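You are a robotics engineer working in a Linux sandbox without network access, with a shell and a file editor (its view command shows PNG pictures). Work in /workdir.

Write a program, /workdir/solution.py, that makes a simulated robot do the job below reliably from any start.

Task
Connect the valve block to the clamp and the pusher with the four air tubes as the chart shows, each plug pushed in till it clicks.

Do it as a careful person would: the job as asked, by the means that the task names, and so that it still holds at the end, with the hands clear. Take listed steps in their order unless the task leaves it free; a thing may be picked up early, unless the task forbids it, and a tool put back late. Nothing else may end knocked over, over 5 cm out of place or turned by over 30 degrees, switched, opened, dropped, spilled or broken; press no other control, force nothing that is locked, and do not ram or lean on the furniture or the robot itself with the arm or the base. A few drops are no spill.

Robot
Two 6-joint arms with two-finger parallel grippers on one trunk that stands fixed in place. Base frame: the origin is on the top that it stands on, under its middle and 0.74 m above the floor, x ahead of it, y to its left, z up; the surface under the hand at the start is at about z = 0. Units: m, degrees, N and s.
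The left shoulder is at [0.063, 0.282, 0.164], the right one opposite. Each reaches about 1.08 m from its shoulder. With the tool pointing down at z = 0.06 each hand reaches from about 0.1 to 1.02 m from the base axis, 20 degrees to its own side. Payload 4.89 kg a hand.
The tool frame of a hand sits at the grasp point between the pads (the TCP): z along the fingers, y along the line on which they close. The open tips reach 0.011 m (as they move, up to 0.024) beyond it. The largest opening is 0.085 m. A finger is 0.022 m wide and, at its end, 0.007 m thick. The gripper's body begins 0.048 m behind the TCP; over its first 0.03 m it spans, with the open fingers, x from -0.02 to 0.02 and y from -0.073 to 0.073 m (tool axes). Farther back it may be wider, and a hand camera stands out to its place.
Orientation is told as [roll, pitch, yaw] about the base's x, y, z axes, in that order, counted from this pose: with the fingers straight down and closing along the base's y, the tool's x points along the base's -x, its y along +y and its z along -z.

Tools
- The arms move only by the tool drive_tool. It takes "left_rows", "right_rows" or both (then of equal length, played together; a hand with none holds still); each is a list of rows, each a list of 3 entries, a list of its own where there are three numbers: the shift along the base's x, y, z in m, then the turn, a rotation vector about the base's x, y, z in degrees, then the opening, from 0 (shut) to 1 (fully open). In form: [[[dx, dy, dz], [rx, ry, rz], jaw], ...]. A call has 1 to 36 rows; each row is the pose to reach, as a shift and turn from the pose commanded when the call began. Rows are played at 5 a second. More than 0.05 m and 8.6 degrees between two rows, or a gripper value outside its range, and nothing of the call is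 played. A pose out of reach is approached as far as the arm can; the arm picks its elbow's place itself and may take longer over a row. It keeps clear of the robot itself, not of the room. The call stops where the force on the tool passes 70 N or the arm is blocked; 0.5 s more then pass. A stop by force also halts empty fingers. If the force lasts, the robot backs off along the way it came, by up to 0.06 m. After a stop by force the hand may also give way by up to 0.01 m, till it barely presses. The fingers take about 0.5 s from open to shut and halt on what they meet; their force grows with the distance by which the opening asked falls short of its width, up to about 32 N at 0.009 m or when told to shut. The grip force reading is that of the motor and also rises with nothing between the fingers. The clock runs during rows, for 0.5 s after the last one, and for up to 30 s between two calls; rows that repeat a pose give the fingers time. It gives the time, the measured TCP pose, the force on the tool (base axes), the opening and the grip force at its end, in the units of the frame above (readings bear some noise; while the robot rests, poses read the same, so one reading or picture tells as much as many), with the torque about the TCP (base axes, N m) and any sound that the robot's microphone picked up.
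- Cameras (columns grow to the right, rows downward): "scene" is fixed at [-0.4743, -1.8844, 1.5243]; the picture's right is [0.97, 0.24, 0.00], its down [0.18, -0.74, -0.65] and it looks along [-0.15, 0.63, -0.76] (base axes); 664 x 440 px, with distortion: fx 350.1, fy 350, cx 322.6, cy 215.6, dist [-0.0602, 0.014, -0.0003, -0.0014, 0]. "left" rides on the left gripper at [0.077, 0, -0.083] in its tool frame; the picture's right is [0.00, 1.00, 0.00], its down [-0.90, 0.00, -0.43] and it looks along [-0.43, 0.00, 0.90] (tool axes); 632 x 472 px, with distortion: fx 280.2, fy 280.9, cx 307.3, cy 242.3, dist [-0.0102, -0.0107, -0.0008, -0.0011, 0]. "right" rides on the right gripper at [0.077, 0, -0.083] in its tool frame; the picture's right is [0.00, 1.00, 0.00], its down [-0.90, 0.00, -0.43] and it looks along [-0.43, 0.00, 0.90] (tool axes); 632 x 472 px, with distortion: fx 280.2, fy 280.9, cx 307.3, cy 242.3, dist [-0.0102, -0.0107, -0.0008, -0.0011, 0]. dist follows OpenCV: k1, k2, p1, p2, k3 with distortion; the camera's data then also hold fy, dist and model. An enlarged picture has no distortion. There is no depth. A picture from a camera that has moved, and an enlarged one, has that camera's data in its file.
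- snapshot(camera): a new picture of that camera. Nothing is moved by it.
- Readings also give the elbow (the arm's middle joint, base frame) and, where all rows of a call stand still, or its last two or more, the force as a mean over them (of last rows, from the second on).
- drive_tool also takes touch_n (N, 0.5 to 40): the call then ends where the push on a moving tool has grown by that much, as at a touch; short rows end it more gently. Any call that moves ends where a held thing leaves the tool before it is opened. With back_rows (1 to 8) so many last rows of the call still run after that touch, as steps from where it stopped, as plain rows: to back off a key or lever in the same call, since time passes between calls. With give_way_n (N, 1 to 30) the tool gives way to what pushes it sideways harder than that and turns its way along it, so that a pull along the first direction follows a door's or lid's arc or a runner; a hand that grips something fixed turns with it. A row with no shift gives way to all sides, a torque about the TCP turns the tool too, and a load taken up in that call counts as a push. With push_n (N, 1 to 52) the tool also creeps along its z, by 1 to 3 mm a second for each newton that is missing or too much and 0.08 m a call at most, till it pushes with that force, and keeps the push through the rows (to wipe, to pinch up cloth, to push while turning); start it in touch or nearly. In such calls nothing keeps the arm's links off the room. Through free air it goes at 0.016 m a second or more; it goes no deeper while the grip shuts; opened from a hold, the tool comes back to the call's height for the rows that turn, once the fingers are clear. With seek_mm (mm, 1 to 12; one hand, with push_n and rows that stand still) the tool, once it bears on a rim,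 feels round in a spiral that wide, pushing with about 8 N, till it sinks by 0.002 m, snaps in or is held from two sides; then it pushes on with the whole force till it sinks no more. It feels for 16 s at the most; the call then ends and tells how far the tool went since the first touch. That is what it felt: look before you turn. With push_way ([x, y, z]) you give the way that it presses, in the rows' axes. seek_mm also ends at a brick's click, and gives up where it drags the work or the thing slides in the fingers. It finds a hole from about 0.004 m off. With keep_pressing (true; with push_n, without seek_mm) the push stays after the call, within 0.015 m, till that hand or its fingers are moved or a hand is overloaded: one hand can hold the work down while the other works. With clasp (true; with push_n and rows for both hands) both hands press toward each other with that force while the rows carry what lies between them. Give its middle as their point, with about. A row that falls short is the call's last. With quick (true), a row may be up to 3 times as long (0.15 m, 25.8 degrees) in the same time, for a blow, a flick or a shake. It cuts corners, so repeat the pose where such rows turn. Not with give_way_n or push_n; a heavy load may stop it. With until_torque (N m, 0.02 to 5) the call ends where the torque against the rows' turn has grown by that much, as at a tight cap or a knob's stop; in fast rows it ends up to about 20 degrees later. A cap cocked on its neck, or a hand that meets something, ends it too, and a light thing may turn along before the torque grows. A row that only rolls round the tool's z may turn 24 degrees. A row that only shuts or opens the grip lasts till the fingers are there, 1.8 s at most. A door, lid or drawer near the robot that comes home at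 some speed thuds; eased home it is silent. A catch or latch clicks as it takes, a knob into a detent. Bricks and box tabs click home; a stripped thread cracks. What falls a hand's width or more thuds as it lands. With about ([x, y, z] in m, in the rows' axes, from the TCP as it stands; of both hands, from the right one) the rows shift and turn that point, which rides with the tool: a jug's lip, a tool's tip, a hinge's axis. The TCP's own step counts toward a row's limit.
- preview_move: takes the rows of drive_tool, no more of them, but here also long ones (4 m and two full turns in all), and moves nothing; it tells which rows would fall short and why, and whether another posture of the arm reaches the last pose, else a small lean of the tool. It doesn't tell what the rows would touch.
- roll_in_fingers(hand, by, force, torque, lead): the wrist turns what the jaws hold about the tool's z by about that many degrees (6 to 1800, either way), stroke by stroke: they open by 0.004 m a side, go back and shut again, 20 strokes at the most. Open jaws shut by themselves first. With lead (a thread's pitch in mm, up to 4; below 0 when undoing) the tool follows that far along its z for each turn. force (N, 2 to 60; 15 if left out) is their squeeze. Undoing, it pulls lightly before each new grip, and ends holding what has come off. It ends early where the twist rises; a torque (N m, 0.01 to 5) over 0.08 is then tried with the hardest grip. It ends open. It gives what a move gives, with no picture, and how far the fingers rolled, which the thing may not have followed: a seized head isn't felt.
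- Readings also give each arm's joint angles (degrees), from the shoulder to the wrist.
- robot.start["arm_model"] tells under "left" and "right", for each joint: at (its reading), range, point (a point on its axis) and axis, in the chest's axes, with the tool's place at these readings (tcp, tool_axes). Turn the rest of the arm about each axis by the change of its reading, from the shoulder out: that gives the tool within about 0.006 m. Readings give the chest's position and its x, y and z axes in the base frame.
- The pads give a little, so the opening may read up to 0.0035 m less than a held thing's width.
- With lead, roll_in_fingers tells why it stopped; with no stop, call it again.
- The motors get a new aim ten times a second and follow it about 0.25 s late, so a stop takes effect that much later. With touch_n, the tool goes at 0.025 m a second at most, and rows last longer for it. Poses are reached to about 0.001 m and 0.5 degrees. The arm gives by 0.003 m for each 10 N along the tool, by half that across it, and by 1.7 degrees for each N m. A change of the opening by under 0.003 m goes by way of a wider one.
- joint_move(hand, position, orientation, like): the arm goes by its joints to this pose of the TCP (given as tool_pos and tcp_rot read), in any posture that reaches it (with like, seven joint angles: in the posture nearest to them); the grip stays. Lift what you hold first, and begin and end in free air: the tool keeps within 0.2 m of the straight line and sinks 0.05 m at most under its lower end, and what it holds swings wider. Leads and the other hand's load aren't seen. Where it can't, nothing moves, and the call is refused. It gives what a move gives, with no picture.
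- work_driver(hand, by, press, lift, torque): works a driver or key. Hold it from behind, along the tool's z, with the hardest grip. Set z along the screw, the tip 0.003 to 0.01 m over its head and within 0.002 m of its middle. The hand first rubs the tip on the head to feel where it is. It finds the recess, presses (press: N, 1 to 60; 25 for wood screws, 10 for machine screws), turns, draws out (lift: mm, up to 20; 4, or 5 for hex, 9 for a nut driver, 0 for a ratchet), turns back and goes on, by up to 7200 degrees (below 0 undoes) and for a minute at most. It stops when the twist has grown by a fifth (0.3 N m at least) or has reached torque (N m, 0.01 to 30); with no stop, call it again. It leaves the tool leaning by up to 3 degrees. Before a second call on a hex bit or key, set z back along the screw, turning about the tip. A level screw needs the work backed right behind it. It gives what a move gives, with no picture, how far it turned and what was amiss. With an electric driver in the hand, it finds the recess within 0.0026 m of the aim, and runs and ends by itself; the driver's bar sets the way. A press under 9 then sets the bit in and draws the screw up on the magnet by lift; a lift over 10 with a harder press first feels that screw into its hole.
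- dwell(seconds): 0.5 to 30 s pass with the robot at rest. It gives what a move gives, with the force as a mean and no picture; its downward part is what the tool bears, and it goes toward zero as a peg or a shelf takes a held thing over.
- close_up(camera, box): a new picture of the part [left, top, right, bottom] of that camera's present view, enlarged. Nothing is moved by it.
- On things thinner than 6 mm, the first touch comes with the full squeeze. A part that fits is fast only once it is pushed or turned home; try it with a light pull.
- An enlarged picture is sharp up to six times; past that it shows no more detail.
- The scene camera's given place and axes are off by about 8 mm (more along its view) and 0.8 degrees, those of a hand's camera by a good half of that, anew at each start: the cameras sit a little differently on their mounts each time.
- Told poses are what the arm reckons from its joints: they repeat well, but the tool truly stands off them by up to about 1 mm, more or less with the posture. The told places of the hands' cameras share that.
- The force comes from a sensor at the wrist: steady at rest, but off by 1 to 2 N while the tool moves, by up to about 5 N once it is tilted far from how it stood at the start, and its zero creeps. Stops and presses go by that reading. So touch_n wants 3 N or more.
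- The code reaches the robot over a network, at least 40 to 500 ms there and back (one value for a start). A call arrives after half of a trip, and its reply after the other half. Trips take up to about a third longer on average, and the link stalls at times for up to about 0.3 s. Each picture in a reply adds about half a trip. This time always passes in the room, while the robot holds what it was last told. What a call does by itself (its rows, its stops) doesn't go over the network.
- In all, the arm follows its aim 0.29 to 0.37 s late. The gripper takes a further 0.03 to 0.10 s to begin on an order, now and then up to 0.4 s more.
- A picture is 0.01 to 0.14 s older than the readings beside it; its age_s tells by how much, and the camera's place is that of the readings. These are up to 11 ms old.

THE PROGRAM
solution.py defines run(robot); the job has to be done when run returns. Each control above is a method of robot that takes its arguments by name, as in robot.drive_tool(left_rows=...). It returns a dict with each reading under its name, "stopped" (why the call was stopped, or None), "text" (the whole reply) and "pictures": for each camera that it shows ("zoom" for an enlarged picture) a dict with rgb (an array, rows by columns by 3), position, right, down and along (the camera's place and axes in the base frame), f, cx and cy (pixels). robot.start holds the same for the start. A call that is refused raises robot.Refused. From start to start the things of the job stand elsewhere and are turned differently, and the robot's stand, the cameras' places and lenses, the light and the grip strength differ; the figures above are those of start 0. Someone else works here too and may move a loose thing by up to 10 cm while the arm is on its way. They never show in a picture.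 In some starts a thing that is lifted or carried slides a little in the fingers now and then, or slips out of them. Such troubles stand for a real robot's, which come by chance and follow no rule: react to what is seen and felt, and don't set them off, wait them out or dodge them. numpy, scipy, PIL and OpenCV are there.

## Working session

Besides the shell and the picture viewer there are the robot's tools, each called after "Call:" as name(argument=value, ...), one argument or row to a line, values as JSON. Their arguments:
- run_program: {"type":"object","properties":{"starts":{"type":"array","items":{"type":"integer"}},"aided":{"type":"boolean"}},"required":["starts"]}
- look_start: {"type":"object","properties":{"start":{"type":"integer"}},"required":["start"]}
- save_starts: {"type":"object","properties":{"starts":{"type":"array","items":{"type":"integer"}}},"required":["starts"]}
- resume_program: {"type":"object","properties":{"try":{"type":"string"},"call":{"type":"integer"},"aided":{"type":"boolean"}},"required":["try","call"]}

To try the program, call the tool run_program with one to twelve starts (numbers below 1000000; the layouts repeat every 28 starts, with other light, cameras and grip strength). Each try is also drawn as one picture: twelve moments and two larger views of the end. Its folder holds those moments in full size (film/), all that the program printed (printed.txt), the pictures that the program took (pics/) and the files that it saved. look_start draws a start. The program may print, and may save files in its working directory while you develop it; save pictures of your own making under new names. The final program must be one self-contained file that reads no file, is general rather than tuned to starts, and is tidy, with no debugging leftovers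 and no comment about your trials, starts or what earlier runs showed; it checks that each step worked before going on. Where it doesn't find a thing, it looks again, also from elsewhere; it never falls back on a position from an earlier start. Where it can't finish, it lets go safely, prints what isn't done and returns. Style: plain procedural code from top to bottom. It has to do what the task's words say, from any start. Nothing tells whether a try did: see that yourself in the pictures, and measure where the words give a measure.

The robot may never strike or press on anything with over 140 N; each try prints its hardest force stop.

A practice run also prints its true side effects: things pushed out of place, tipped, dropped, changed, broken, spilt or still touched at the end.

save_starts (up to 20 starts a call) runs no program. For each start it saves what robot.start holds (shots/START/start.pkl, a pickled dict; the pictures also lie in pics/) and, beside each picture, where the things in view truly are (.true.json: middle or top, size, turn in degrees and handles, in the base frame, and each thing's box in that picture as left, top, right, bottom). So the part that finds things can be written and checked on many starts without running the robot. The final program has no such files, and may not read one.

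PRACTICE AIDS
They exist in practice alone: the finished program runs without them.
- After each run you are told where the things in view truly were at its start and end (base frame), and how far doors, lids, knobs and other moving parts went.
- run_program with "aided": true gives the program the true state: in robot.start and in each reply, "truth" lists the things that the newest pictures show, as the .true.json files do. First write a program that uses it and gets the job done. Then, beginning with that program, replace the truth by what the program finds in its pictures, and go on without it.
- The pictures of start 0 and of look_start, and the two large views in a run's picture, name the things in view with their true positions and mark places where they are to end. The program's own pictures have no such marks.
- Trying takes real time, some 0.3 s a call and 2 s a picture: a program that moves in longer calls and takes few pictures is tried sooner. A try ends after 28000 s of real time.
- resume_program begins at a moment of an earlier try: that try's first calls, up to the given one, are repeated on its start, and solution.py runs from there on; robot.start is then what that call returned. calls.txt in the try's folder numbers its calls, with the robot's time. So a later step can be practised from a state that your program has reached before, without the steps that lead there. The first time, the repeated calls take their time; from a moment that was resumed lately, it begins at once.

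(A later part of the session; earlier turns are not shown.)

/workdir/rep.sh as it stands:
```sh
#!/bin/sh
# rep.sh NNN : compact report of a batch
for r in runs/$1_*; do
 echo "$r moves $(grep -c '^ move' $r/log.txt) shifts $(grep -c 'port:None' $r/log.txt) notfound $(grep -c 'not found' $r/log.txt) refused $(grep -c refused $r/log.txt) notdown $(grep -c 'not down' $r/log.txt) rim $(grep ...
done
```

Call:
run_program(
  starts=[0,1,5,7,11,13,6,8,9,12,14,15],
  aided=true,
)

```text
start 0: the program ran to its end; ended at 315 s after 187 calls; force stops 0; side effects: none; picture: runs/018_start0/film.png
truly, at the start (base frame, m): blue air tube middle [0.222, -0.033, 0.006]; blue tube plug middle [0.328, -0.067, 0.007], turned -62.0 degrees; blue tube plug middle [0.263, 0.073, 0.007], turned -66.0 degrees; blue air tube middle [0.194, -0.249, 0.003]; blue tube plug middle [0.247, -0.35, 0.007], turned -108.0 degrees; blue tube plug middle [0.296, -0.198, 0.007], turned -108.0 degrees; black air tube middle [0.214, 0.389, 0.003]; black tube plug middle [0.279, 0.296, 0.007], turned -101.0 degrees; black air tube middle [0.233, -0.06, 0.003]; black tube plug middle [0.305, -0.145, 0.007], turned -93.0 degrees; black tube plug middle [0.322, 0.009, 0.007], turned -97.0 degrees; tubing chart middle [0.66, 0.028, 0.133], turned -87.0 degrees
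truly, at the end (base frame, m): blue air tube middle [0.314, 0.136, 0.042]; blue tube plug middle [0.394, 0.055, 0.05], turned -90.0 degrees; blue tube plug middle [0.394, 0.22, 0.05], turned -90.0 degrees; blue air tube middle [0.314, -0.077, 0.041]; blue tube plug middle [0.394, -0.16, 0.05], turned -90.0 degrees; blue tube plug middle [0.394, 0.005, 0.05], turned -90.0 degrees; black air tube middle [0.32, 0.202, 0.044]; black tube plug middle [0.394, 0.105, 0.05], turned -90.0 degrees; black tube plug middle [0.394, 0.3, 0.05], turned -90.0 degrees; black air tube middle [0.32, -0.142, 0.045]; black tube plug middle [0.394, -0.24, 0.05], turned -90.0 degrees; black tube plug middle [0.394, -0.045, 0.05], turned -90.0 degrees
Port 1 to CLAMP OPEN with a black tube: connected.
Port 2 to CLAMP SHUT with a blue tube: connected.
Port 3 to PUSHER SHUT with a blue tube: connected.
Port 4 to PUSHER OPEN with a black tube: connected.

start 1: the program ran to its end; ended at 306 s after 189 calls; force stops 0; side effects: none; picture: runs/018_start1/film.png
truly, at the start (base frame, m): blue air tube middle [0.192, 0.057, 0.003]; blue tube plug middle [0.226, -0.037, 0.007], turned -112.0 degrees; blue tube plug middle [0.293, 0.056, 0.007], turned -139.0 degrees; blue air tube middle [0.178, -0.266, 0.003]; blue tube plug middle [0.228, -0.369, 0.007], turned -109.0 degrees; blue tube plug middle [0.281, -0.218, 0.007], turned -109.0 degrees; black air tube middle [0.147, 0.194, 0.003]; black tube plug middle [0.243, 0.208, 0.007], turned -30.0 degrees; black tube plug middle [0.169, 0.295, 0.007], turned -59.0 degrees; black air tube middle [0.176, 0.006, 0.006]; black tube plug middle [0.211, -0.103, 0.007], turned -118.0 degrees; black tube plug middle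 [0.282, 0.036, 0.007], turned -122.0 degrees; parts bin middle [0.6, -0.55, 0.063], turned -93.0 degrees; tubing chart middle [0.605, -0.107, 0.133], turned -93.0 degrees
truly, at the end (base frame, m): blue air tube middle [0.264, 0.036, 0.043]; blue tube plug middle [0.344, -0.045, 0.05], turned -90.0 degrees; blue tube plug middle [0.344, 0.12, 0.05], turned -91.0 degrees; blue air tube middle [0.264, -0.178, 0.045]; blue tube plug middle [0.345, -0.26, 0.05], turned -90.0 degrees; blue tube plug middle [0.345, -0.095, 0.05], turned -90.0 degrees; black air tube middle [0.269, 0.101, 0.045]; black tube plug middle [0.344, 0.005, 0.05], turned -90.0 degrees; black tube plug middle [0.344, 0.2, 0.049], turned -90.0 degrees; black air tube middle [0.269, -0.244, 0.043]; black tube plug middle [0.345, -0.34, 0.05], turned -91.0 degrees; black tube plug middle [0.344, -0.145, 0.05], turned -88.0 degrees
Port 1 to CLAMP OPEN with a black tube: connected.
Port 2 to CLAMP SHUT with a blue tube: connected.
Port 3 to PUSHER SHUT with a blue tube: connected.
Port 4 to PUSHER OPEN with a black tube: connected.

start 5: the program ran to its end; ended at 332 s after 177 calls; force stops 0; side effects: none; picture: runs/018_start5/film.png
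truly, at the start (base frame, m): blue air tube middle [0.222, 0.139, 0.003]; blue tube plug middle [0.324, 0.089, 0.007], turned -72.0 degrees; blue tube plug middle [0.274, 0.24, 0.007], turned -72.0 degrees; blue air tube middle [0.28, -0.361, 0.003]; blue tube plug middle [0.379, -0.418, 0.007], turned -75.0 degrees; blue tube plug middle [0.338, -0.263, 0.007], turned -75.0 degrees; black air tube middle [0.227, 0.419, 0.003]; black tube plug middle [0.337, 0.446, 0.007], turned -121.0 degrees; black air tube middle [0.235, -0.049, 0.003]; black tube plug middle [0.33, 0.013, 0.007], turned -101.0 degrees; tubing chart middle [0.66, -0.029, 0.133], turned -87.0 degrees; parts bin middle [0.65, -0.45, 0.063], turned -93.0 degrees
truly, at the end (base frame, m): blue air tube middle [0.314, 0.137, 0.041]; blue tube plug middle [0.394, 0.055, 0.05], turned -90.0 degrees; blue tube plug middle [0.394, 0.22, 0.049], turned -91.0 degrees; blue air tube middle [0.314, -0.078, 0.044]; blue tube plug middle [0.394, -0.16, 0.05], turned -90.0 degrees; blue tube plug middle [0.395, 0.005, 0.05], turned -90.0 degrees; black air tube middle [0.32, 0.202, 0.044]; black tube plug middle [0.394, 0.105, 0.05], turned -90.0 degrees; black tube plug middle [0.394, 0.3, 0.05], turned -90.0 degrees; black air tube middle [0.321, -0.141, 0.041]; black tube plug middle [0.394, -0.24, 0.05], turned -90.0 degrees; black tube plug middle [0.394, -0.045, 0.049], turned -88.0 degrees
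Port 1 to CLAMP OPEN with a black tube: connected.
Port 2 to CLAMP SHUT with a blue tube: connected.
Port 3 to PUSHER SHUT with a blue tube: connected.
Port 4 to PUSHER OPEN with a black tube: connected.

start 7: the program ran to its end; ended at 299 s after 199 calls; force stops 0; side effects: none; picture: runs/018_start7/film.png
truly, at the start (base frame, m): blue air tube middle [0.226, 0.102, 0.003]; blue tube plug middle [0.296, 0.01, 0.007], turned -99.0 degrees; blue tube plug middle [0.316, 0.164, 0.007], turned -103.0 degrees; blue air tube middle [0.204, -0.218, 0.003]; blue tube plug middle [0.254, -0.32, 0.007], turned -110.0 degrees; blue tube plug middle [0.308, -0.17, 0.007], turned -110.0 degrees; black air tube middle [0.245, 0.359, 0.003]; black tube plug middle [0.354, 0.327, 0.007], turned -62.0 degrees; black air tube middle [0.211, -0.024, 0.006]; black tube plug middle [0.3, -0.093, 0.007], turned -83.0 degrees; black tube plug middle [0.284, 0.062, 0.008], turned -85.0 degrees; tubing chart middle [0.641, 0.172, 0.133], turned -87.0 degrees
truly, at the end (base frame, m): blue air tube middle [0.314, 0.188, 0.041]; blue tube plug middle [0.394, 0.105, 0.05], turned -90.0 degrees; blue tube plug middle [0.394, 0.27, 0.05], turned -90.0 degrees; blue air tube middle [0.314, -0.028, 0.045]; blue tube plug middle [0.395, -0.11, 0.05], turned -90.0 degrees; blue tube plug middle [0.394, 0.055, 0.05], turned -90.0 degrees; black air tube middle [0.319, 0.252, 0.044]; black tube plug middle [0.394, 0.155, 0.049], turned -91.0 degrees; black tube plug middle [0.394, 0.35, 0.05], turned -90.0 degrees; black air tube middle [0.32, -0.091, 0.042]; black tube plug middle [0.394, -0.19, 0.05], turned -90.0 degrees; black tube plug middle [0.394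, 0.005, 0.05], turned -89.0 degrees
Port 1 to CLAMP OPEN with a black tube: connected.
Port 2 to CLAMP SHUT with a blue tube: connected.
Port 3 to PUSHER SHUT with a blue tube: connected.
Port 4 to PUSHER OPEN with a black tube: connected.

start 11: the program ran to its end; ended at 300 s after 196 calls; force stops 0; side effects: none; picture: runs/018_start11/film.png
truly, at the start (base frame, m): blue air tube middle [0.118, 0.138, 0.003]; blue tube plug middle [0.171, 0.037, 0.007], turned -106.0 degrees; blue tube plug middle [0.221, 0.192, 0.007], turned -106.0 degrees; blue air tube middle [0.122, -0.189, 0.003]; blue tube plug middle [0.239, -0.17, 0.007], turned -123.0 degrees; black air tube middle [0.081, 0.155, 0.006]; black tube plug middle [0.189, 0.132, 0.008], turned -58.0 degrees; black tube plug middle [0.116, 0.257, 0.007], turned -66.0 degrees; black air tube middle [0.121, -0.141, 0.006]; black tube plug middle [0.205, -0.218, 0.007], turned -88.0 degrees; black tube plug middle [0.199, -0.061, 0.007], turned -90.0 degrees; tubing chart middle [0.547, -0.108, 0.133], turned -86.0 degrees; parts bin middle [0.55, -0.5, 0.063], turned -93.0 degrees
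truly, at the end (base frame, m): blue air tube middle [0.214, 0.087, 0.043]; blue tube plug middle [0.294, 0.005, 0.05], turned -90.0 degrees; blue tube plug middle [0.294, 0.17, 0.05], turned -90.0 degrees; blue air tube middle [0.214, -0.126, 0.045]; blue tube plug middle [0.294, -0.21, 0.05], turned -90.0 degrees; blue tube plug middle [0.294, -0.045, 0.05], turned -90.0 degrees; black air tube middle [0.22, 0.152, 0.046]; black tube plug middle [0.294, 0.055, 0.05], turned -90.0 degrees; black tube plug middle [0.294, 0.25, 0.05], turned -90.0 degrees; black air tube middle [0.22, -0.193, 0.042]; black tube plug middle [0.295, -0.29, 0.05], turned -90.0 degrees; black tube plug middle [0.294, -0.095, 0.05], turned -89.0 degrees
Port 1 to CLAMP OPEN with a black tube: connected.
Port 2 to CLAMP SHUT with a blue tube: connected.
Port 3 to PUSHER SHUT with a blue tube: connected.
Port 4 to PUSHER OPEN with a black tube: connected.

start 13: the program ran to its end; ended at 284 s after 186 calls; force stops 0; side effects: none; picture: runs/018_start13/film.png
truly, at the start (base frame, m): blue tube plug middle [0.318, 0.043, 0.007], turned -97.0 degrees; blue tube plug middle [0.336, 0.202, 0.007], turned -97.0 degrees; blue air tube middle [0.246, -0.171, 0.003]; blue tube plug middle [0.342, -0.231, 0.007], turned -78.0 degrees; blue tube plug middle [0.31, -0.076, 0.007], turned -77.0 degrees; black air tube middle [0.212, 0.415, 0.003]; black tube plug middle [0.324, 0.433, 0.007], turned -126.0 degrees; black tube plug middle [0.324, -0.173, 0.008], turned -86.0 degrees; black tube plug middle [0.309, -0.013, 0.007], turned -85.0 degrees; tubing chart middle [0.645, -0.033, 0.133], turned -95.0 degrees; parts bin middle [0.65, -0.45, 0.063], turned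 -93.0 degrees
truly, at the end (base frame, m): blue air tube middle [0.314, 0.137, 0.042]; blue tube plug middle [0.394, 0.055, 0.05], turned -90.0 degrees; blue tube plug middle [0.394, 0.22, 0.05], turned -90.0 degrees; blue air tube middle [0.314, -0.078, 0.045]; blue tube plug middle [0.394, -0.16, 0.05], turned -90.0 degrees; blue tube plug middle [0.395, 0.005, 0.05], turned -90.0 degrees; black air tube middle [0.32, 0.202, 0.045]; black tube plug middle [0.394, 0.105, 0.05], turned -90.0 degrees; black tube plug middle [0.394, 0.3, 0.05], turned -90.0 degrees; black air tube middle [0.32, -0.141, 0.043]; black tube plug middle [0.394, -0.24, 0.05], turned -90.0 degrees; black tube plug middle [0.394, -0.045, 0.05], turned -90.0 degrees
Port 1 to CLAMP OPEN with a black tube: connected.
Port 2 to CLAMP SHUT with a blue tube: connected.
Port 3 to PUSHER SHUT with a blue tube: connected.
Port 4 to PUSHER OPEN with a black tube: connected.

start 6: the program ran to its end; ended at 282 s after 170 calls; force stops 0; side effects: none; picture: runs/018_start6/film.png
truly, at the start (base frame, m): blue air tube middle [0.247, 0.13, 0.003]; blue tube plug middle [0.328, 0.049, 0.007], turned -90.0 degrees; blue tube plug middle [0.329, 0.209, 0.007], turned -90.0 degrees; blue air tube middle [0.284, -0.315, 0.003]; blue tube plug middle [0.382, -0.374, 0.007], turned -76.0 degrees; blue tube plug middle [0.344, -0.218, 0.007], turned -76.0 degrees; black air tube middle [0.253, 0.346, 0.003]; black tube plug middle [0.347, 0.281, 0.007], turned -80.0 degrees; black tube plug middle [0.319, 0.439, 0.007], turned -80.0 degrees; black tube plug middle [0.305, -0.165, 0.007], turned -82.0 degrees; black tube plug middle [0.284, -0.006, 0.007], turned -82.0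 degrees; tubing chart middle [0.646, -0.014, 0.133], turned -96.0 degrees; parts bin middle [0.65, -0.45, 0.063], turned -93.0 degrees
truly, at the end (base frame, m): blue air tube middle [0.314, 0.136, 0.042]; blue tube plug middle [0.394, 0.055, 0.05], turned -90.0 degrees; blue tube plug middle [0.394, 0.22, 0.049], turned -91.0 degrees; blue air tube middle [0.314, -0.079, 0.046]; blue tube plug middle [0.394, -0.16, 0.05], turned -90.0 degrees; blue tube plug middle [0.394, 0.005, 0.05], turned -90.0 degrees; black air tube middle [0.32, 0.201, 0.046]; black tube plug middle [0.395, 0.105, 0.05], turned -90.0 degrees; black tube plug middle [0.394, 0.3, 0.05], turned -90.0 degrees; black air tube middle [0.32, -0.143, 0.043]; black tube plug middle [0.394, -0.24, 0.05], turned -90.0 degrees; black tube plug middle [0.394, -0.045, 0.05], turned -90.0 degrees
Port 1 to CLAMP OPEN with a black tube: connected.
Port 2 to CLAMP SHUT with a blue tube: connected.
Port 3 to PUSHER SHUT with a blue tube: connected.
Port 4 to PUSHER OPEN with a black tube: connected.

start 8: the program ran to its end; ended at 263 s after 179 calls; force stops 0; side effects: none; picture: runs/018_start8/film.png
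truly, at the start (base frame, m): blue air tube middle [0.209, 0.139, 0.006]; blue tube plug middle [0.287, 0.047, 0.009], turned -98.0 degrees; blue tube plug middle [0.29, 0.224, 0.007], turned -88.0 degrees; blue air tube middle [0.219, -0.334, 0.003]; blue tube plug middle [0.312, -0.4, 0.007], turned -81.0 degrees; blue tube plug middle [0.286, -0.242, 0.007], turned -81.0 degrees; black air tube middle [0.225, 0.375, 0.003]; black tube plug middle [0.285, 0.278, 0.007], turned -104.0 degrees; black tube plug middle [0.323, 0.433, 0.007], turned -104.0 degrees; black air tube middle [0.253, 0.01, 0.003]; black tube plug middle [0.316, -0.085, 0.007], turned -102.0 degrees; black tube plug middle [0.348, 0.072, 0.007], turned -102.0 degrees; tubing chart middle [0.618, -0.025, 0.133], turned -90.0 degrees; parts bin middle [0.65, -0.45, 0.063], turned -93.0 degrees
truly, at the end (base frame, m): blue air tube middle [0.314, 0.136, 0.042]; blue tube plug middle [0.394, 0.055, 0.05], turned -90.0 degrees; blue tube plug middle [0.394, 0.22, 0.05], turned -90.0 degrees; blue air tube middle [0.314, -0.077, 0.041]; blue tube plug middle [0.394, -0.16, 0.05], turned -90.0 degrees; blue tube plug middle [0.394, 0.005, 0.05], turned -90.0 degrees; black air tube middle [0.32, 0.202, 0.045]; black tube plug middle [0.394, 0.105, 0.049], turned -91.0 degrees; black tube plug middle [0.394, 0.3, 0.05], turned -90.0 degrees; black air tube middle [0.32, -0.141, 0.045]; black tube plug middle [0.394, -0.24, 0.049], turned -90.0 degrees; black tube plug middle [0.394, -0.045, 0.05], turned -90.0 degrees
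Port 1 to CLAMP OPEN with a black tube: connected.
Port 2 to CLAMP SHUT with a blue tube: connected.
Port 3 to PUSHER SHUT with a blue tube: connected.
Port 4 to PUSHER OPEN with a black tube: connected.

start 9: the program ran to its end; ended at 308 s after 171 calls; force stops 0; side effects: none; picture: runs/018_start9/film.png
truly, at the start (base frame, m): blue air tube middle [0.251, 0.132, 0.003]; blue tube plug middle [0.325, 0.045, 0.007], turned -95.0 degrees; blue tube plug middle [0.339, 0.205, 0.007], turned -95.0 degrees; blue air tube middle [0.169, -0.304, 0.003]; blue tube plug middle [0.282, -0.319, 0.007], turned -53.0 degrees; blue tube plug middle [0.187, -0.191, 0.007], turned -53.0 degrees; black air tube middle [0.229, 0.346, 0.003]; black tube plug middle [0.301, 0.258, 0.007], turned -96.0 degrees; black tube plug middle [0.318, 0.417, 0.007], turned -96.0 degrees; black air tube middle [0.235, -0.072, 0.003]; black tube plug middle [0.305, -0.162, 0.007], turned -97.0 degrees; black tube plug middle [0.326, -0.004, 0.007], turned -98.0 degrees; tubing chart middle [0.651, 0.094, 0.133], turned -94.0 degrees
truly, at the end (base frame, m): blue air tube middle [0.314, 0.136, 0.043]; blue tube plug middle [0.394, 0.055, 0.05], turned -90.0 degrees; blue tube plug middle [0.394, 0.22, 0.05], turned -90.0 degrees; blue air tube middle [0.314, -0.077, 0.044]; blue tube plug middle [0.394, -0.16, 0.05], turned -90.0 degrees; blue tube plug middle [0.394, 0.005, 0.05], turned -90.0 degrees; black air tube middle [0.32, 0.202, 0.046]; black tube plug middle [0.394, 0.105, 0.05], turned -90.0 degrees; black tube plug middle [0.394, 0.3, 0.05], turned -90.0 degrees; black air tube middle [0.32, -0.141, 0.042]; black tube plug middle [0.394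, -0.24, 0.05], turned -90.0 degrees; black tube plug middle [0.394, -0.045, 0.05], turned -90.0 degrees
Port 1 to CLAMP OPEN with a black tube: connected.
Port 2 to CLAMP SHUT with a blue tube: connected.
Port 3 to PUSHER SHUT with a blue tube: connected.
Port 4 to PUSHER OPEN with a black tube: connected.

start 12: the program ran to its end; ended at 241 s after 170 calls; force stops 0; side effects: none; picture: runs/018_start12/film.png
truly, at the start (base frame, m): blue air tube middle [0.215, -0.315, 0.003]; parts bin middle [0.65, -0.45, 0.063], turned -93.0 degrees; tubing chart middle [0.621, 0.111, 0.133], turned -91.0 degrees
truly, at the end (base frame, m): blue air tube middle [0.314, 0.137, 0.045]; blue tube plug middle [0.394, 0.055, 0.05], turned -90.0 degrees; blue tube plug middle [0.394, 0.22, 0.05], turned -90.0 degrees; blue air tube middle [0.314, -0.077, 0.044]; blue tube plug middle [0.395, -0.16, 0.05], turned -90.0 degrees; blue tube plug middle [0.394, 0.005, 0.05], turned -90.0 degrees; black air tube middle [0.32, 0.202, 0.042]; black tube plug middle [0.394, 0.105, 0.05], turned -90.0 degrees; black tube plug middle [0.395, 0.3, 0.05], turned -90.0 degrees; black air tube middle [0.32, -0.143, 0.042]; black tube plug middle [0.394, -0.24, 0.05], turned -90.0 degrees; black tube plug middle [0.394, -0.045, 0.05], turned -90.0 degrees
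Port 1 to CLAMP OPEN with a black tube: connected.
Port 2 to CLAMP SHUT with a blue tube: connected.
Port 3 to PUSHER SHUT with a blue tube: connected.
Port 4 to PUSHER OPEN with a black tube: connected.

start 14: the program ran to its end; ended at 300 s after 177 calls; force stops 0; side effects: none; picture: runs/018_start14/film.png
truly, at the start (base frame, m): black tube plug middle [0.357, -0.144, 0.007], turned -89.0 degrees; black tube plug middle [0.355, 0.016, 0.007], turned -90.0 degrees; tubing chart middle [0.667, 0.131, 0.133], turned -90.0 degrees; parts bin middle [0.65, -0.45, 0.063], turned -93.0 degrees
truly, at the end (base frame, m): blue air tube middle [0.314, 0.138, 0.042]; blue tube plug middle [0.394, 0.055, 0.05], turned -90.0 degrees; blue tube plug middle [0.394, 0.22, 0.05], turned -90.0 degrees; blue air tube middle [0.316, -0.07, 0.052]; blue tube plug middle [0.394, -0.16, 0.05], turned -91.0 degrees; blue tube plug middle [0.394, 0.005, 0.05], turned -91.0 degrees; black air tube middle [0.32, 0.202, 0.045]; black tube plug middle [0.394, 0.105, 0.05], turned -90.0 degrees; black tube plug middle [0.394, 0.3, 0.05], turned -90.0 degrees; black air tube middle [0.32, -0.141, 0.049]; black tube plug middle [0.395, -0.24, 0.05], turned -90.0 degrees; black tube plug middle [0.394, -0.045, 0.05], turned -90.0 degrees
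Port 1 to CLAMP OPEN with a black tube: connected.
Port 2 to CLAMP SHUT with a blue tube: connected.
Port 3 to PUSHER SHUT with a blue tube: connected.
Port 4 to PUSHER OPEN with a black tube: connected.

start 15: the program ran to its end; ended at 283 s after 175 calls; force stops 0; side effects: none; picture: runs/018_start15/film.png
truly, at the start (base frame, m): blue tube plug middle [0.312, 0.203, 0.007], turned -102.0 degrees; blue air tube middle [0.25, -0.29, 0.003]; blue tube plug middle [0.341, -0.358, 0.007], turned -82.0 degrees; blue tube plug middle [0.319, -0.199, 0.007], turned -82.0 degrees; black tube plug middle [0.306, -0.077, 0.007], turned -89.0 degrees; black tube plug middle [0.307, 0.084, 0.007], turned -91.0 degrees; tubing chart middle [0.625, -0.022, 0.133], turned -92.0 degrees
truly, at the end (base frame, m): blue air tube middle [0.314, 0.139, 0.043]; blue tube plug middle [0.394, 0.055, 0.05], turned -90.0 degrees; blue tube plug middle [0.394, 0.22, 0.05], turned -90.0 degrees; blue air tube middle [0.314, -0.076, 0.043]; blue tube plug middle [0.394, -0.16, 0.05], turned -89.0 degrees; blue tube plug middle [0.394, 0.005, 0.05], turned -90.0 degrees; black air tube middle [0.32, 0.201, 0.046]; black tube plug middle [0.394, 0.105, 0.05], turned -90.0 degrees; black tube plug middle [0.394, 0.3, 0.05], turned -90.0 degrees; black air tube middle [0.32, -0.141, 0.045]; black tube plug middle [0.394, -0.24, 0.05], turned -90.0 degrees; black tube plug middle [0.394, -0.045, 0.05], turned -90.0 degrees
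Port 1 to CLAMP OPEN with a black tube: connected.
Port 2 to CLAMP SHUT with a blue tube: connected.
Port 3 to PUSHER SHUT with a blue tube: connected.
Port 4 to PUSHER OPEN with a black tube: connected.
```

```bash
cd /workdir; sh rep.sh 018; grep -h "^  carried" runs/018_*/log.txt | awk '{gsub(/[][]/,""); f=sqrt($4*$4+$5*$5+$6*$6); if (f>3) print}' | head; grep -H "   stop" runs/018_*/log.txt | head; grep -h inspect runs/018_*/log.txt | awk '{print $(NF-1), $NF}' | sort -k2 -g | tail -4; grep -v -E "^  (hover|gap)" runs/018_start14/log.txt | cut -c1-200 | sed -n 13,40p
```

```text
runs/018_start0 moves 10 shifts 2 notfound 0 refused 4 notdown 0 rim 0 hard 0 regrip 0 lost 0 stops 0 nohover 0 notdone 0
runs/018_start1 moves 10 shifts 2 notfound 0 refused 4 notdown 0 rim 0 hard 2 regrip 0 lost 0 stops 0 nohover 0 notdone 0
runs/018_start11 moves 11 shifts 3 notfound 0 refused 4 notdown 0 rim 0 hard 0 regrip 0 lost 0 stops 0 nohover 0 notdone 0
runs/018_start12 moves 9 shifts 1 notfound 0 refused 0 notdown 0 rim 0 hard 0 regrip 0 lost 0 stops 0 nohover 0 notdone 0
runs/018_start13 moves 10 shifts 2 notfound 0 refused 0 notdown 0 rim 1 hard 1 regrip 1 lost 0 stops 0 nohover 0 notdone 0
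runs/018_start14 moves 9 shifts 1 notfound 2 refused 0 notdown 0 rim 0 hard 0 regrip 0 lost 0 stops 0 nohover 0 notdone 0
runs/018_start15 moves 9 shifts 1 notfound 1 refused 0 notdown 0 rim 0 hard 0 regrip 0 lost 0 stops 0 nohover 0 notdone 0
runs/018_start5 moves 9 shifts 1 notfound 0 refused 0 notdown 0 rim 0 hard 1 regrip 1 lost 0 stops 0 nohover 0 notdone 0
runs/018_start6 moves 9 shifts 1 notfound 0 refused 0 notdown 0 rim 0 hard 0 regrip 0 lost 0 stops 0 nohover 0 notdone 0
runs/018_start7 moves 11 shifts 3 notfound 0 refused 0 notdown 0 rim 2 hard 0 regrip 0 lost 0 stops 0 nohover 0 notdone 0
runs/018_start8 moves 9 shifts 1 notfound 0 refused 0 notdown 0 rim 0 hard 0 regrip 0 lost 0 stops 0 nohover 0 notdone 0
runs/018_start9 moves 9 shifts 1 notfound 0 refused 0 notdown 0 rim 0 hard 0 regrip 0 lost 0 stops 0 nohover 0 notdone 0
True 0
True 0
True 0
True 0
 not found from 20 (0.18, 0.03, 0.27) 6 2
 move (2, blue, CLAMP SHUT) 21 {hand:left, point:[0.2949 0.1146 0.0075], yaw:-5.031, lean:(0, 0), opening:0.032, at:0.288, port:CLAMP SHUT, cost:0.8633} None
  carried True 0.0168 [-0.1 -0.4 -0.4]
  tip [0.0081 2.32 -0.2463] [30 -0 -17.7] ([30.3 0.4 -17.6], -0)
  in True 0.005498 [-3.6 2.7 1.4]
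  press 17 True [-7.513 0.916 -0.7462] [-0.7 0.5 -0.6] 0.0168
 not found from 24 (0.0951, 0.03, 0.27) 4 2
 move (2, blue, CLAMP SHUT) 25 {hand:left, point:[0.286 -0.0053 0.0075], yaw:-60.62, lean:(0, 0), opening:0.025, at:0.312, port:2, cost:0.5644} None
  carried True 0.0168 [0.1 0.5 0]
  tip [0.0061 2.615 0.8663] [30 -0 -17.7] ([31.5 -0.7 -17.7], -4)
  in True 0.004983 [-4.1 2.8 0.8]
  press 17 True [-8.501 0.1179 -0.6288] [0.9 -0.6 -1.8] 0.0164
 move (1, black, CLAMP OPEN) 28 {hand:left, point:[0.2606 0.2551 0.0075], yaw:-28.17, lean:(0, 0), opening:0.032, at:0, port:1, cost:0.1981} None
  carried True 0.0168 [-0.4 -0.2 0.2]
  tip [-0.0061 2.765 1.169] [30 0 -17.7] ([31.1 0.6 -17.2], -0)
  in True 0.005064 [-4.7 3.7 3.9]
  press 17 True [-8.158 0.2733 0.1265] [-0.2 0.4 -0.7] 0.0168
 move (1, black, CLAMP OPEN) 31 {hand:left, point:[0.3076 0.2979 0.0075], yaw:37.73, lean:(0, 0), opening:0.032, at:0.3, port:CLAMP OPEN, cost:0.07545} None
  carried True 0.0164 [-0.9 -0.4 -0.2]
  tip [-0.0098 2.966 -0.3285] [30 0 -17.7] ([29.7 0.1 -17.2], -0)
  in True 0.005048 [-4.3 3 -1]
  press 17 True [-7.023 1.31 -1.076] [-0.6 0.4 0.2] 0.0164
 move (4, black, PUSHER OPEN) 34 {hand:right, point:[0.2404 -0.0769 0.003], yaw:-76.27, lean:(0, 0), opening:0.022, at:0.156, port:None, cost:1.932} ([0.1204 -0.1069 0.003], -76.27)
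  carried True 0.0056 [-0.3 -0.2 -0.2]
 move (4, black, PUSHER OPEN) 35 {hand:right, point:[0.2165 -0.0007 0.0075], yaw:7.278, lean:(0, 0), opening:0.032, at:0, port:4, cost:0.01456} None
  carried True 0.0168 [-0.1 0 -0.3]
  tip [-0.0052 0.8707 -0.6162] [30 -0 -17.7] ([29 0.4 -18], -0)
  in True 0.004345 [-5.4 1.7 1.1]
```

Call:
run_program(
  starts=[16,17,18,19,21,22,23,25,26,27,39,29],
  aided=true,
)

```text
start 16: the program ran to its end; ended at 355 s after 209 calls; force stops 0; side effects: none; picture: runs/019_start16/film.png
truly, at the start (base frame, m): blue air tube middle [0.211, 0.034, 0.003]; blue tube plug middle [0.319, -0.004, 0.007], turned -65.0 degrees; blue tube plug middle [0.251, 0.141, 0.007], turned -65.0 degrees; blue air tube middle [0.248, -0.307, 0.003]; blue tube plug middle [0.36, -0.328, 0.007], turned -56.0 degrees; blue tube plug middle [0.271, -0.195, 0.007], turned -56.0 degrees; black air tube middle [0.236, 0.364, 0.003]; black tube plug middle [0.342, 0.323, 0.007], turned -67.0 degrees; black tube plug middle [0.278, 0.469, 0.007], turned -67.0 degrees; black air tube middle [0.227, 0.007, 0.006]; black tube plug middle [0.277, -0.093, 0.007], turned -108.0 degrees; black tube plug middle [0.33, 0.049, 0.007], turned -113.0 degrees; tubing chart middle [0.634, 0.076, 0.133], turned -90.0 degrees
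truly, at the end (base frame, m): blue air tube middle [0.314, 0.188, 0.041]; blue tube plug middle [0.394, 0.105, 0.05], turned -90.0 degrees; blue tube plug middle [0.394, 0.27, 0.05], turned -90.0 degrees; blue air tube middle [0.314, -0.032, 0.045]; blue tube plug middle [0.394, -0.11, 0.05], turned -90.0 degrees; blue tube plug middle [0.394, 0.055, 0.05], turned -90.0 degrees; black air tube middle [0.32, 0.252, 0.045]; black tube plug middle [0.394, 0.155, 0.05], turned -90.0 degrees; black tube plug middle [0.394, 0.35, 0.05], turned -90.0 degrees; black air tube middle [0.32, -0.092, 0.043]; black tube plug middle [0.394, -0.19, 0.05], turned -90.0 degrees; black tube plug middle [0.394, 0.005, 0.05], turned -90.0 degrees
Port 1 to CLAMP OPEN with a black tube: connected.
Port 2 to CLAMP SHUT with a blue tube: connected.
Port 3 to PUSHER SHUT with a blue tube: connected.
Port 4 to PUSHER OPEN with a black tube: connected.

start 17: the program ran to its end; ended at 368 s after 208 calls; force stops 0; side effects: none; picture: runs/019_start17/film.png
truly, at the start (base frame, m): blue tube plug middle [0.307, 0.057, 0.007], turned -97.0 degrees; blue tube plug middle [0.325, 0.216, 0.007], turned -96.0 degrees; blue tube plug middle [0.3, -0.338, 0.007], turned -65.0 degrees; black air tube middle [0.248, 0.261, 0.006]; black tube plug middle [0.327, 0.177, 0.008], turned -93.0 degrees; black tube plug middle [0.331, 0.337, 0.007], turned -93.0 degrees; black air tube middle [0.232, -0.085, 0.003]; black tube plug middle [0.328, -0.147, 0.007], turned -78.0 degrees; black tube plug middle [0.295, 0.01, 0.007], turned -78.0 degrees; tubing chart middle [0.637, 0.073, 0.133], turned -87.0 degrees; parts bin middle [0.65, -0.45, 0.063], turned -93.0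 degrees
truly, at the end (base frame, m): blue air tube middle [0.314, 0.137, 0.041]; blue tube plug middle [0.394, 0.055, 0.05], turned -90.0 degrees; blue tube plug middle [0.394, 0.22, 0.05], turned -90.0 degrees; blue air tube middle [0.314, -0.078, 0.044]; blue tube plug middle [0.394, -0.16, 0.05], turned -90.0 degrees; blue tube plug middle [0.394, 0.005, 0.05], turned -90.0 degrees; black air tube middle [0.32, 0.203, 0.045]; black tube plug middle [0.394, 0.105, 0.05], turned -90.0 degrees; black tube plug middle [0.394, 0.3, 0.05], turned -90.0 degrees; black air tube middle [0.32, -0.143, 0.041]; black tube plug middle [0.394, -0.24, 0.05], turned -90.0 degrees; black tube plug middle [0.394, -0.045, 0.05], turned -90.0 degrees
Port 1 to CLAMP OPEN with a black tube: connected.
Port 2 to CLAMP SHUT with a blue tube: connected.
Port 3 to PUSHER SHUT with a blue tube: connected.
Port 4 to PUSHER OPEN with a black tube: connected.

start 18: the program ran to its end; ended at 250 s after 159 calls; force stops 0; side effects: none; picture: runs/019_start18/film.png
truly, at the start (base frame, m): blue air tube middle [0.24, 0.135, 0.003]; blue tube plug middle [0.308, 0.043, 0.007], turned -99.0 degrees; blue tube plug middle [0.333, 0.201, 0.007], turned -99.0 degrees; blue air tube middle [0.144, -0.238, 0.003]; blue tube plug middle [0.238, -0.302, 0.007], turned -80.0 degrees; blue tube plug middle [0.209, -0.144, 0.007], turned -80.0 degrees; black air tube middle [0.228, 0.394, 0.003]; black tube plug middle [0.277, 0.291, 0.007], turned -110.0 degrees; black tube plug middle [0.332, 0.441, 0.007], turned -110.0 degrees; black air tube middle [0.264, -0.076, 0.003]; black tube plug middle [0.347, -0.154, 0.007], turned -89.0 degrees; black tube plug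 middle [0.343, 0.006, 0.007], turned -89.0 degrees; tubing chart middle [0.644, 0.095, 0.133], turned -91.0 degrees; parts bin middle [0.65, -0.45, 0.063], turned -93.0 degrees
truly, at the end (base frame, m): blue air tube middle [0.314, 0.136, 0.042]; blue tube plug middle [0.394, 0.055, 0.05], turned -90.0 degrees; blue tube plug middle [0.394, 0.22, 0.05], turned -90.0 degrees; blue air tube middle [0.314, -0.077, 0.045]; blue tube plug middle [0.394, -0.16, 0.05], turned -90.0 degrees; blue tube plug middle [0.394, 0.005, 0.05], turned -90.0 degrees; black air tube middle [0.32, 0.202, 0.045]; black tube plug middle [0.394, 0.105, 0.05], turned -90.0 degrees; black tube plug middle [0.394, 0.3, 0.05], turned -90.0 degrees; black air tube middle [0.32, -0.144, 0.042]; black tube plug middle [0.394, -0.24, 0.05], turned -90.0 degrees; black tube plug middle [0.394, -0.045, 0.05], turned -90.0 degrees
Port 1 to CLAMP OPEN with a black tube: connected.
Port 2 to CLAMP SHUT with a blue tube: connected.
Port 3 to PUSHER SHUT with a blue tube: connected.
Port 4 to PUSHER OPEN with a black tube: connected.

start 19: the program ran to its end; ended at 303 s after 175 calls; force stops 0; side effects: none; picture: runs/019_start19/film.png
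truly, at the start (base frame, m): blue air tube middle [0.226, 0.223, 0.003]; blue tube plug middle [0.304, 0.14, 0.007], turned -92.0 degrees; blue tube plug middle [0.31, 0.3, 0.007], turned -92.0 degrees; blue air tube middle [0.244, -0.306, 0.003]; blue tube plug middle [0.344, -0.36, 0.007], turned -74.0 degrees; blue tube plug middle [0.3, -0.206, 0.007], turned -74.0 degrees; black air tube middle [0.237, 0.425, 0.003]; black tube plug middle [0.309, 0.337, 0.007], turned -96.0 degrees; black air tube middle [0.228, -0.01, 0.003]; black tube plug middle [0.31, -0.089, 0.007], turned -89.0 degrees; black tube plug middle [0.308, 0.071, 0.007], turned -89.0 degrees; tubing chart middle [0.596, 0.007, 0.133], turned -85.0 degrees
truly, at the end (base frame, m): blue air tube middle [0.264, 0.188, 0.042]; blue tube plug middle [0.344, 0.105, 0.05], turned -90.0 degrees; blue tube plug middle [0.344, 0.27, 0.05], turned -90.0 degrees; blue air tube middle [0.263, -0.028, 0.047]; blue tube plug middle [0.344, -0.11, 0.05], turned -90.0 degrees; blue tube plug middle [0.344, 0.055, 0.05], turned -90.0 degrees; black air tube middle [0.269, 0.252, 0.045]; black tube plug middle [0.344, 0.155, 0.05], turned -91.0 degrees; black tube plug middle [0.344, 0.35, 0.049], turned -90.0 degrees; black air tube middle [0.27, -0.091, 0.044]; black tube plug middle [0.344, -0.19, 0.05], turned -90.0 degrees; black tube plug middle [0.344, 0.005, 0.05], turned -90.0 degrees
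Port 1 to CLAMP OPEN with a black tube: connected.
Port 2 to CLAMP SHUT with a blue tube: connected.
Port 3 to PUSHER SHUT with a blue tube: connected.
Port 4 to PUSHER OPEN with a black tube: connected.

start 21: the program ran to its end; ended at 313 s after 182 calls; force stops 0; side effects: none; picture: runs/019_start21/film.png
truly, at the start (base frame, m): blue air tube middle [0.235, 0.16, 0.003]; blue tube plug middle [0.269, 0.051, 0.007], turned -118.0 degrees; blue tube plug middle [0.345, 0.192, 0.007], turned -118.0 degrees; blue air tube middle [0.17, -0.181, 0.006]; blue tube plug middle [0.256, -0.251, 0.007], turned -84.0 degrees; blue tube plug middle [0.247, -0.1, 0.009], turned -89.0 degrees; black air tube middle [0.26, 0.228, 0.006]; black tube plug middle [0.333, 0.141, 0.007], turned -96.0 degrees; black tube plug middle [0.348, 0.298, 0.007], turned -97.0 degrees; black air tube middle [0.239, -0.107, 0.003]; black tube plug middle [0.344, -0.152, 0.007], turned -68.0 degrees; black tube plug middle [0.285, -0.003, 0.007], turned -68.0 degrees; tubing chart middle [0.643, -0.047, 0.133], turned -92.0 degrees; parts bin middle [0.65, -0.45, 0.063], turned -93.0 degrees
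truly, at the end (base frame, m): blue air tube middle [0.314, 0.138, 0.041]; blue tube plug middle [0.394, 0.055, 0.05], turned -90.0 degrees; blue tube plug middle [0.394, 0.22, 0.05], turned -90.0 degrees; blue air tube middle [0.314, -0.077, 0.042]; blue tube plug middle [0.394, -0.16, 0.05], turned -90.0 degrees; blue tube plug middle [0.394, 0.005, 0.05], turned -90.0 degrees; black air tube middle [0.319, 0.204, 0.045]; black tube plug middle [0.394, 0.105, 0.05], turned -90.0 degrees; black tube plug middle [0.394, 0.3, 0.05], turned -90.0 degrees; black air tube middle [0.32, -0.141, 0.045]; black tube plug middle [0.395, -0.24, 0.05], turned -90.0 degrees; black tube plug middle [0.395, -0.045, 0.05], turned -90.0 degrees
Port 1 to CLAMP OPEN with a black tube: connected.
Port 2 to CLAMP SHUT with a blue tube: connected.
Port 3 to PUSHER SHUT with a blue tube: connected.
Port 4 to PUSHER OPEN with a black tube: connected.

start 22: the program ran to its end; ended at 345 s after 239 calls; force stops 0; side effects: none; picture: runs/019_start22/film.png
truly, at the start (base frame, m): blue tube plug middle [0.315, 0.015, 0.007], turned -90.0 degrees; blue tube plug middle [0.315, 0.175, 0.007], turned -90.0 degrees; blue tube plug middle [0.309, -0.156, 0.007], turned -111.0 degrees; black tube plug middle [0.328, -0.052, 0.007], turned -107.0 degrees; tubing chart middle [0.65, -0.057, 0.133], turned -89.0 degrees; parts bin middle [0.65, -0.5, 0.063], turned -93.0 degrees
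truly, at the end (base frame, m): blue air tube middle [0.314, 0.086, 0.043]; blue tube plug middle [0.394, 0.005, 0.05], turned -90.0 degrees; blue tube plug middle [0.394, 0.17, 0.05], turned -90.0 degrees; blue air tube middle [0.313, -0.128, 0.048]; blue tube plug middle [0.394, -0.21, 0.05], turned -90.0 degrees; blue tube plug middle [0.395, -0.045, 0.05], turned -90.0 degrees; black air tube middle [0.319, 0.152, 0.046]; black tube plug middle [0.394, 0.055, 0.05], turned -90.0 degrees; black tube plug middle [0.394, 0.25, 0.05], turned -90.0 degrees; black air tube middle [0.32, -0.192, 0.042]; black tube plug middle [0.394, -0.29, 0.05], turned -90.0 degrees; black tube plug middle [0.394, -0.095, 0.049], turned -90.0 degrees
Port 1 to CLAMP OPEN with a black tube: connected.
Port 2 to CLAMP SHUT with a blue tube: connected.
Port 3 to PUSHER SHUT with a blue tube: connected.
Port 4 to PUSHER OPEN with a black tube: connected.

start 23: the program ran to its end; ended at 278 s after 184 calls; force stops 0; side effects: none; picture: runs/019_start23/film.png
truly, at the start (base frame, m): blue air tube middle [0.251, 0.13, 0.003]; blue tube plug middle [0.343, 0.064, 0.007], turned -82.0 degrees; blue tube plug middle [0.322, 0.221, 0.007], turned -81.0 degrees; blue tube plug middle [0.253, -0.177, 0.007], turned -92.0 degrees; black air tube middle [0.206, 0.202, 0.006]; black tube plug middle [0.302, 0.143, 0.008], turned -77.0 degrees; black tube plug middle [0.27, 0.291, 0.007], turned -82.0 degrees; black air tube middle [0.216, -0.099, 0.003]; black tube plug middle [0.318, -0.151, 0.007], turned -72.0 degrees; black tube plug middle [0.27, 0.002, 0.007], turned -72.0 degrees; tubing chart middle [0.641, 0.017, 0.133], turned -86.0 degrees
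truly, at the end (base frame, m): blue air tube middle [0.314, 0.136, 0.043]; blue tube plug middle [0.394, 0.055, 0.05], turned -90.0 degrees; blue tube plug middle [0.394, 0.22, 0.05], turned -91.0 degrees; blue air tube middle [0.314, -0.077, 0.045]; blue tube plug middle [0.394, -0.16, 0.05], turned -90.0 degrees; blue tube plug middle [0.394, 0.005, 0.05], turned -90.0 degrees; black air tube middle [0.319, 0.202, 0.045]; black tube plug middle [0.394, 0.105, 0.05], turned -91.0 degrees; black tube plug middle [0.394, 0.3, 0.049], turned -90.0 degrees; black air tube middle [0.32, -0.144, 0.042]; black tube plug middle [0.394, -0.24, 0.05], turned -90.0 degrees; black tube plug middle [0.394, -0.045, 0.05], turned -90.0 degrees
Port 1 to CLAMP OPEN with a black tube: connected.
Port 2 to CLAMP SHUT with a blue tube: connected.
Port 3 to PUSHER SHUT with a blue tube: connected.
Port 4 to PUSHER OPEN with a black tube: connected.

start 25: the program ran to its end; ended at 264 s after 178 calls; force stops 0; side effects: none; picture: runs/019_start25/film.png
truly, at the start (base frame, m): blue air tube middle [0.243, 0.167, 0.005]; blue tube plug middle [0.275, 0.06, 0.011], turned -118.0 degrees; blue tube plug middle [0.354, 0.195, 0.007], turned -119.0 degrees; blue air tube middle [0.157, -0.235, 0.003]; blue tube plug middle [0.27, -0.247, 0.007], turned -51.0 degrees; black air tube middle [0.189, 0.221, 0.006]; black tube plug middle [0.274, 0.145, 0.008], turned -88.0 degrees; black tube plug middle [0.266, 0.302, 0.007], turned -90.0 degrees; black air tube middle [0.265, 0.012, 0.003]; black tube plug middle [0.34, -0.074, 0.007], turned -94.0 degrees; black tube plug middle [0.352, 0.086, 0.007], turned -95.0 degrees; tubing chart middle [0.658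, 0.042, 0.133], turned -87.0 degrees
truly, at the end (base frame, m): blue air tube middle [0.314, 0.137, 0.042]; blue tube plug middle [0.394, 0.055, 0.05], turned -90.0 degrees; blue tube plug middle [0.394, 0.22, 0.05], turned -90.0 degrees; blue air tube middle [0.314, -0.079, 0.043]; blue tube plug middle [0.394, -0.16, 0.05], turned -90.0 degrees; blue tube plug middle [0.394, 0.005, 0.049], turned -91.0 degrees; black air tube middle [0.32, 0.202, 0.045]; black tube plug middle [0.394, 0.105, 0.05], turned -91.0 degrees; black tube plug middle [0.394, 0.3, 0.05], turned -90.0 degrees; black air tube middle [0.32, -0.143, 0.041]; black tube plug middle [0.394, -0.24, 0.05], turned -90.0 degrees; black tube plug middle [0.394, -0.045, 0.049], turned -90.0 degrees
Port 1 to CLAMP OPEN with a black tube: connected.
Port 2 to CLAMP SHUT with a blue tube: connected.
Port 3 to PUSHER SHUT with a blue tube: connected.
Port 4 to PUSHER OPEN with a black tube: connected.

start 26: the program ran to its end; ended at 301 s after 171 calls; force stops 0; side effects: none; picture: runs/019_start26/film.png
truly, at the start (base frame, m): blue air tube middle [0.246, 0.201, 0.006]; blue tube plug middle [0.298, 0.1, 0.008], turned -108.0 degrees; blue tube plug middle [0.349, 0.252, 0.007], turned -108.0 degrees; blue air tube middle [0.166, -0.271, 0.003]; blue tube plug middle [0.277, -0.299, 0.007], turned -60.0 degrees; blue tube plug middle [0.196, -0.161, 0.008], turned -60.0 degrees; black air tube middle [0.214, 0.204, 0.003]; black tube plug middle [0.324, 0.184, 0.007], turned -55.0 degrees; black tube plug middle [0.245, 0.309, 0.007], turned -62.0 degrees; black air tube middle [0.235, -0.122, 0.003]; black tube plug middle [0.347, -0.14, 0.007], turned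 -54.0 degrees; black tube plug middle [0.254, -0.01, 0.007], turned -55.0 degrees; tubing chart middle [0.657, -0.006, 0.133], turned -90.0 degrees; parts bin middle [0.65, -0.45, 0.063], turned -93.0 degrees
truly, at the end (base frame, m): blue air tube middle [0.314, 0.138, 0.044]; blue tube plug middle [0.394, 0.055, 0.05], turned -90.0 degrees; blue tube plug middle [0.394, 0.22, 0.05], turned -90.0 degrees; blue air tube middle [0.314, -0.077, 0.044]; blue tube plug middle [0.395, -0.16, 0.05], turned -90.0 degrees; blue tube plug middle [0.394, 0.005, 0.05], turned -90.0 degrees; black air tube middle [0.32, 0.203, 0.042]; black tube plug middle [0.394, 0.105, 0.05], turned -90.0 degrees; black tube plug middle [0.394, 0.3, 0.05], turned -90.0 degrees; black air tube middle [0.32, -0.144, 0.042]; black tube plug middle [0.394, -0.24, 0.05], turned -90.0 degrees; black tube plug middle [0.394, -0.045, 0.049], turned -90.0 degrees
Port 1 to CLAMP OPEN with a black tube: connected.
Port 2 to CLAMP SHUT with a blue tube: connected.
Port 3 to PUSHER SHUT with a blue tube: connected.
Port 4 to PUSHER OPEN with a black tube: connected.

start 27: the program ran to its end; ended at 279 s after 188 calls; force stops 0; side effects: none; picture: runs/019_start27/film.png
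truly, at the start (base frame, m): blue air tube middle [0.241, -0.359, 0.003]; black air tube middle [0.258, -0.025, 0.012]; black tube plug middle [0.34, -0.097, 0.007], turned -87.0 degrees; black tube plug middle [0.333, 0.063, 0.007], turned -88.0 degrees; tubing chart middle [0.651, -0.105, 0.133], turned -89.0 degrees; parts bin middle [0.65, -0.5, 0.063], turned -93.0 degrees
truly, at the end (base frame, m): blue air tube middle [0.313, 0.088, 0.043]; blue tube plug middle [0.394, 0.005, 0.05], turned -89.0 degrees; blue tube plug middle [0.394, 0.17, 0.05], turned -90.0 degrees; blue air tube middle [0.314, -0.126, 0.047]; blue tube plug middle [0.394, -0.21, 0.05], turned -90.0 degrees; blue tube plug middle [0.394, -0.045, 0.05], turned -90.0 degrees; black air tube middle [0.32, 0.151, 0.046]; black tube plug middle [0.394, 0.055, 0.05], turned -90.0 degrees; black tube plug middle [0.394, 0.25, 0.05], turned -90.0 degrees; black air tube middle [0.322, -0.196, 0.047]; black tube plug middle [0.394, -0.29, 0.05], turned -90.0 degrees; black tube plug middle [0.394, -0.095, 0.05], turned -89.0 degrees
Port 1 to CLAMP OPEN with a black tube: connected.
Port 2 to CLAMP SHUT with a blue tube: connected.
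Port 3 to PUSHER SHUT with a blue tube: connected.
Port 4 to PUSHER OPEN with a black tube: connected.

start 39: the program ran to its end; ended at 312 s after 197 calls; force stops 0; side effects: none; picture: runs/019_start39/film.png
truly, at the start (base frame, m): blue air tube middle [0.118, 0.138, 0.003]; blue tube plug middle [0.171, 0.037, 0.007], turned -106.0 degrees; blue tube plug middle [0.221, 0.192, 0.007], turned -106.0 degrees; blue air tube middle [0.122, -0.189, 0.003]; blue tube plug middle [0.239, -0.17, 0.007], turned -123.0 degrees; black air tube middle [0.081, 0.155, 0.006]; black tube plug middle [0.189, 0.132, 0.008], turned -58.0 degrees; black tube plug middle [0.116, 0.257, 0.007], turned -66.0 degrees; black air tube middle [0.121, -0.141, 0.006]; black tube plug middle [0.205, -0.218, 0.007], turned -88.0 degrees; black tube plug middle [0.199, -0.061, 0.007], turned -90.0 degrees; tubing chart middle [0.547, -0.108, 0.133], turned -86.0 degrees; parts bin middle [0.55, -0.5, 0.063], turned -93.0 degrees
truly, at the end (base frame, m): blue air tube middle [0.214, 0.087, 0.041]; blue tube plug middle [0.294, 0.005, 0.05], turned -90.0 degrees; blue tube plug middle [0.294, 0.17, 0.05], turned -90.0 degrees; blue air tube middle [0.214, -0.127, 0.045]; blue tube plug middle [0.294, -0.21, 0.049], turned -89.0 degrees; blue tube plug middle [0.295, -0.045, 0.05], turned -90.0 degrees; black air tube middle [0.219, 0.152, 0.045]; black tube plug middle [0.294, 0.055, 0.05], turned -90.0 degrees; black tube plug middle [0.294, 0.25, 0.05], turned -89.0 degrees; black air tube middle [0.22, -0.193, 0.042]; black tube plug middle [0.295, -0.29, 0.05], turned -90.0 degrees; black tube plug middle [0.294, -0.095, 0.05], turned -89.0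 degrees
Port 1 to CLAMP OPEN with a black tube: connected.
Port 2 to CLAMP SHUT with a blue tube: connected.
Port 3 to PUSHER SHUT with a blue tube: connected.
Port 4 to PUSHER OPEN with a black tube: connected.

start 29: the program ran to its end; ended at 355 s after 195 calls; force stops 0; side effects: none; picture: runs/019_start29/film.png
truly, at the start (base frame, m): blue air tube middle [0.192, 0.057, 0.003]; blue tube plug middle [0.226, -0.037, 0.007], turned -112.0 degrees; blue tube plug middle [0.293, 0.056, 0.007], turned -139.0 degrees; blue air tube middle [0.178, -0.266, 0.003]; blue tube plug middle [0.228, -0.369, 0.007], turned -109.0 degrees; blue tube plug middle [0.281, -0.218, 0.007], turned -109.0 degrees; black air tube middle [0.147, 0.194, 0.003]; black tube plug middle [0.243, 0.208, 0.007], turned -30.0 degrees; black tube plug middle [0.169, 0.295, 0.007], turned -59.0 degrees; black air tube middle [0.176, 0.006, 0.006]; black tube plug middle [0.211, -0.103, 0.007], turned -118.0 degrees; black tube plug middle [0.282, 0.036, 0.007], turned -122.0 degrees; tubing chart middle [0.605, -0.107, 0.133], turned -93.0 degrees; parts bin middle [0.6, -0.55, 0.063], turned -93.0 degrees
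truly, at the end (base frame, m): blue air tube middle [0.264, 0.037, 0.043]; blue tube plug middle [0.344, -0.045, 0.05], turned -90.0 degrees; blue tube plug middle [0.344, 0.12, 0.05], turned -91.0 degrees; blue air tube middle [0.264, -0.178, 0.044]; blue tube plug middle [0.344, -0.26, 0.05], turned -90.0 degrees; blue tube plug middle [0.345, -0.095, 0.05], turned -90.0 degrees; black air tube middle [0.27, 0.101, 0.046]; black tube plug middle [0.344, 0.005, 0.05], turned -90.0 degrees; black tube plug middle [0.344, 0.2, 0.049], turned -90.0 degrees; black air tube middle [0.27, -0.243, 0.041]; black tube plug middle [0.344, -0.34, 0.05], turned -91.0 degrees; black tube plug middle [0.344, -0.145, 0.049], turned -90.0 degrees
Port 1 to CLAMP OPEN with a black tube: connected.
Port 2 to CLAMP SHUT with a blue tube: connected.
Port 3 to PUSHER SHUT with a blue tube: connected.
Port 4 to PUSHER OPEN with a black tube: connected.
```

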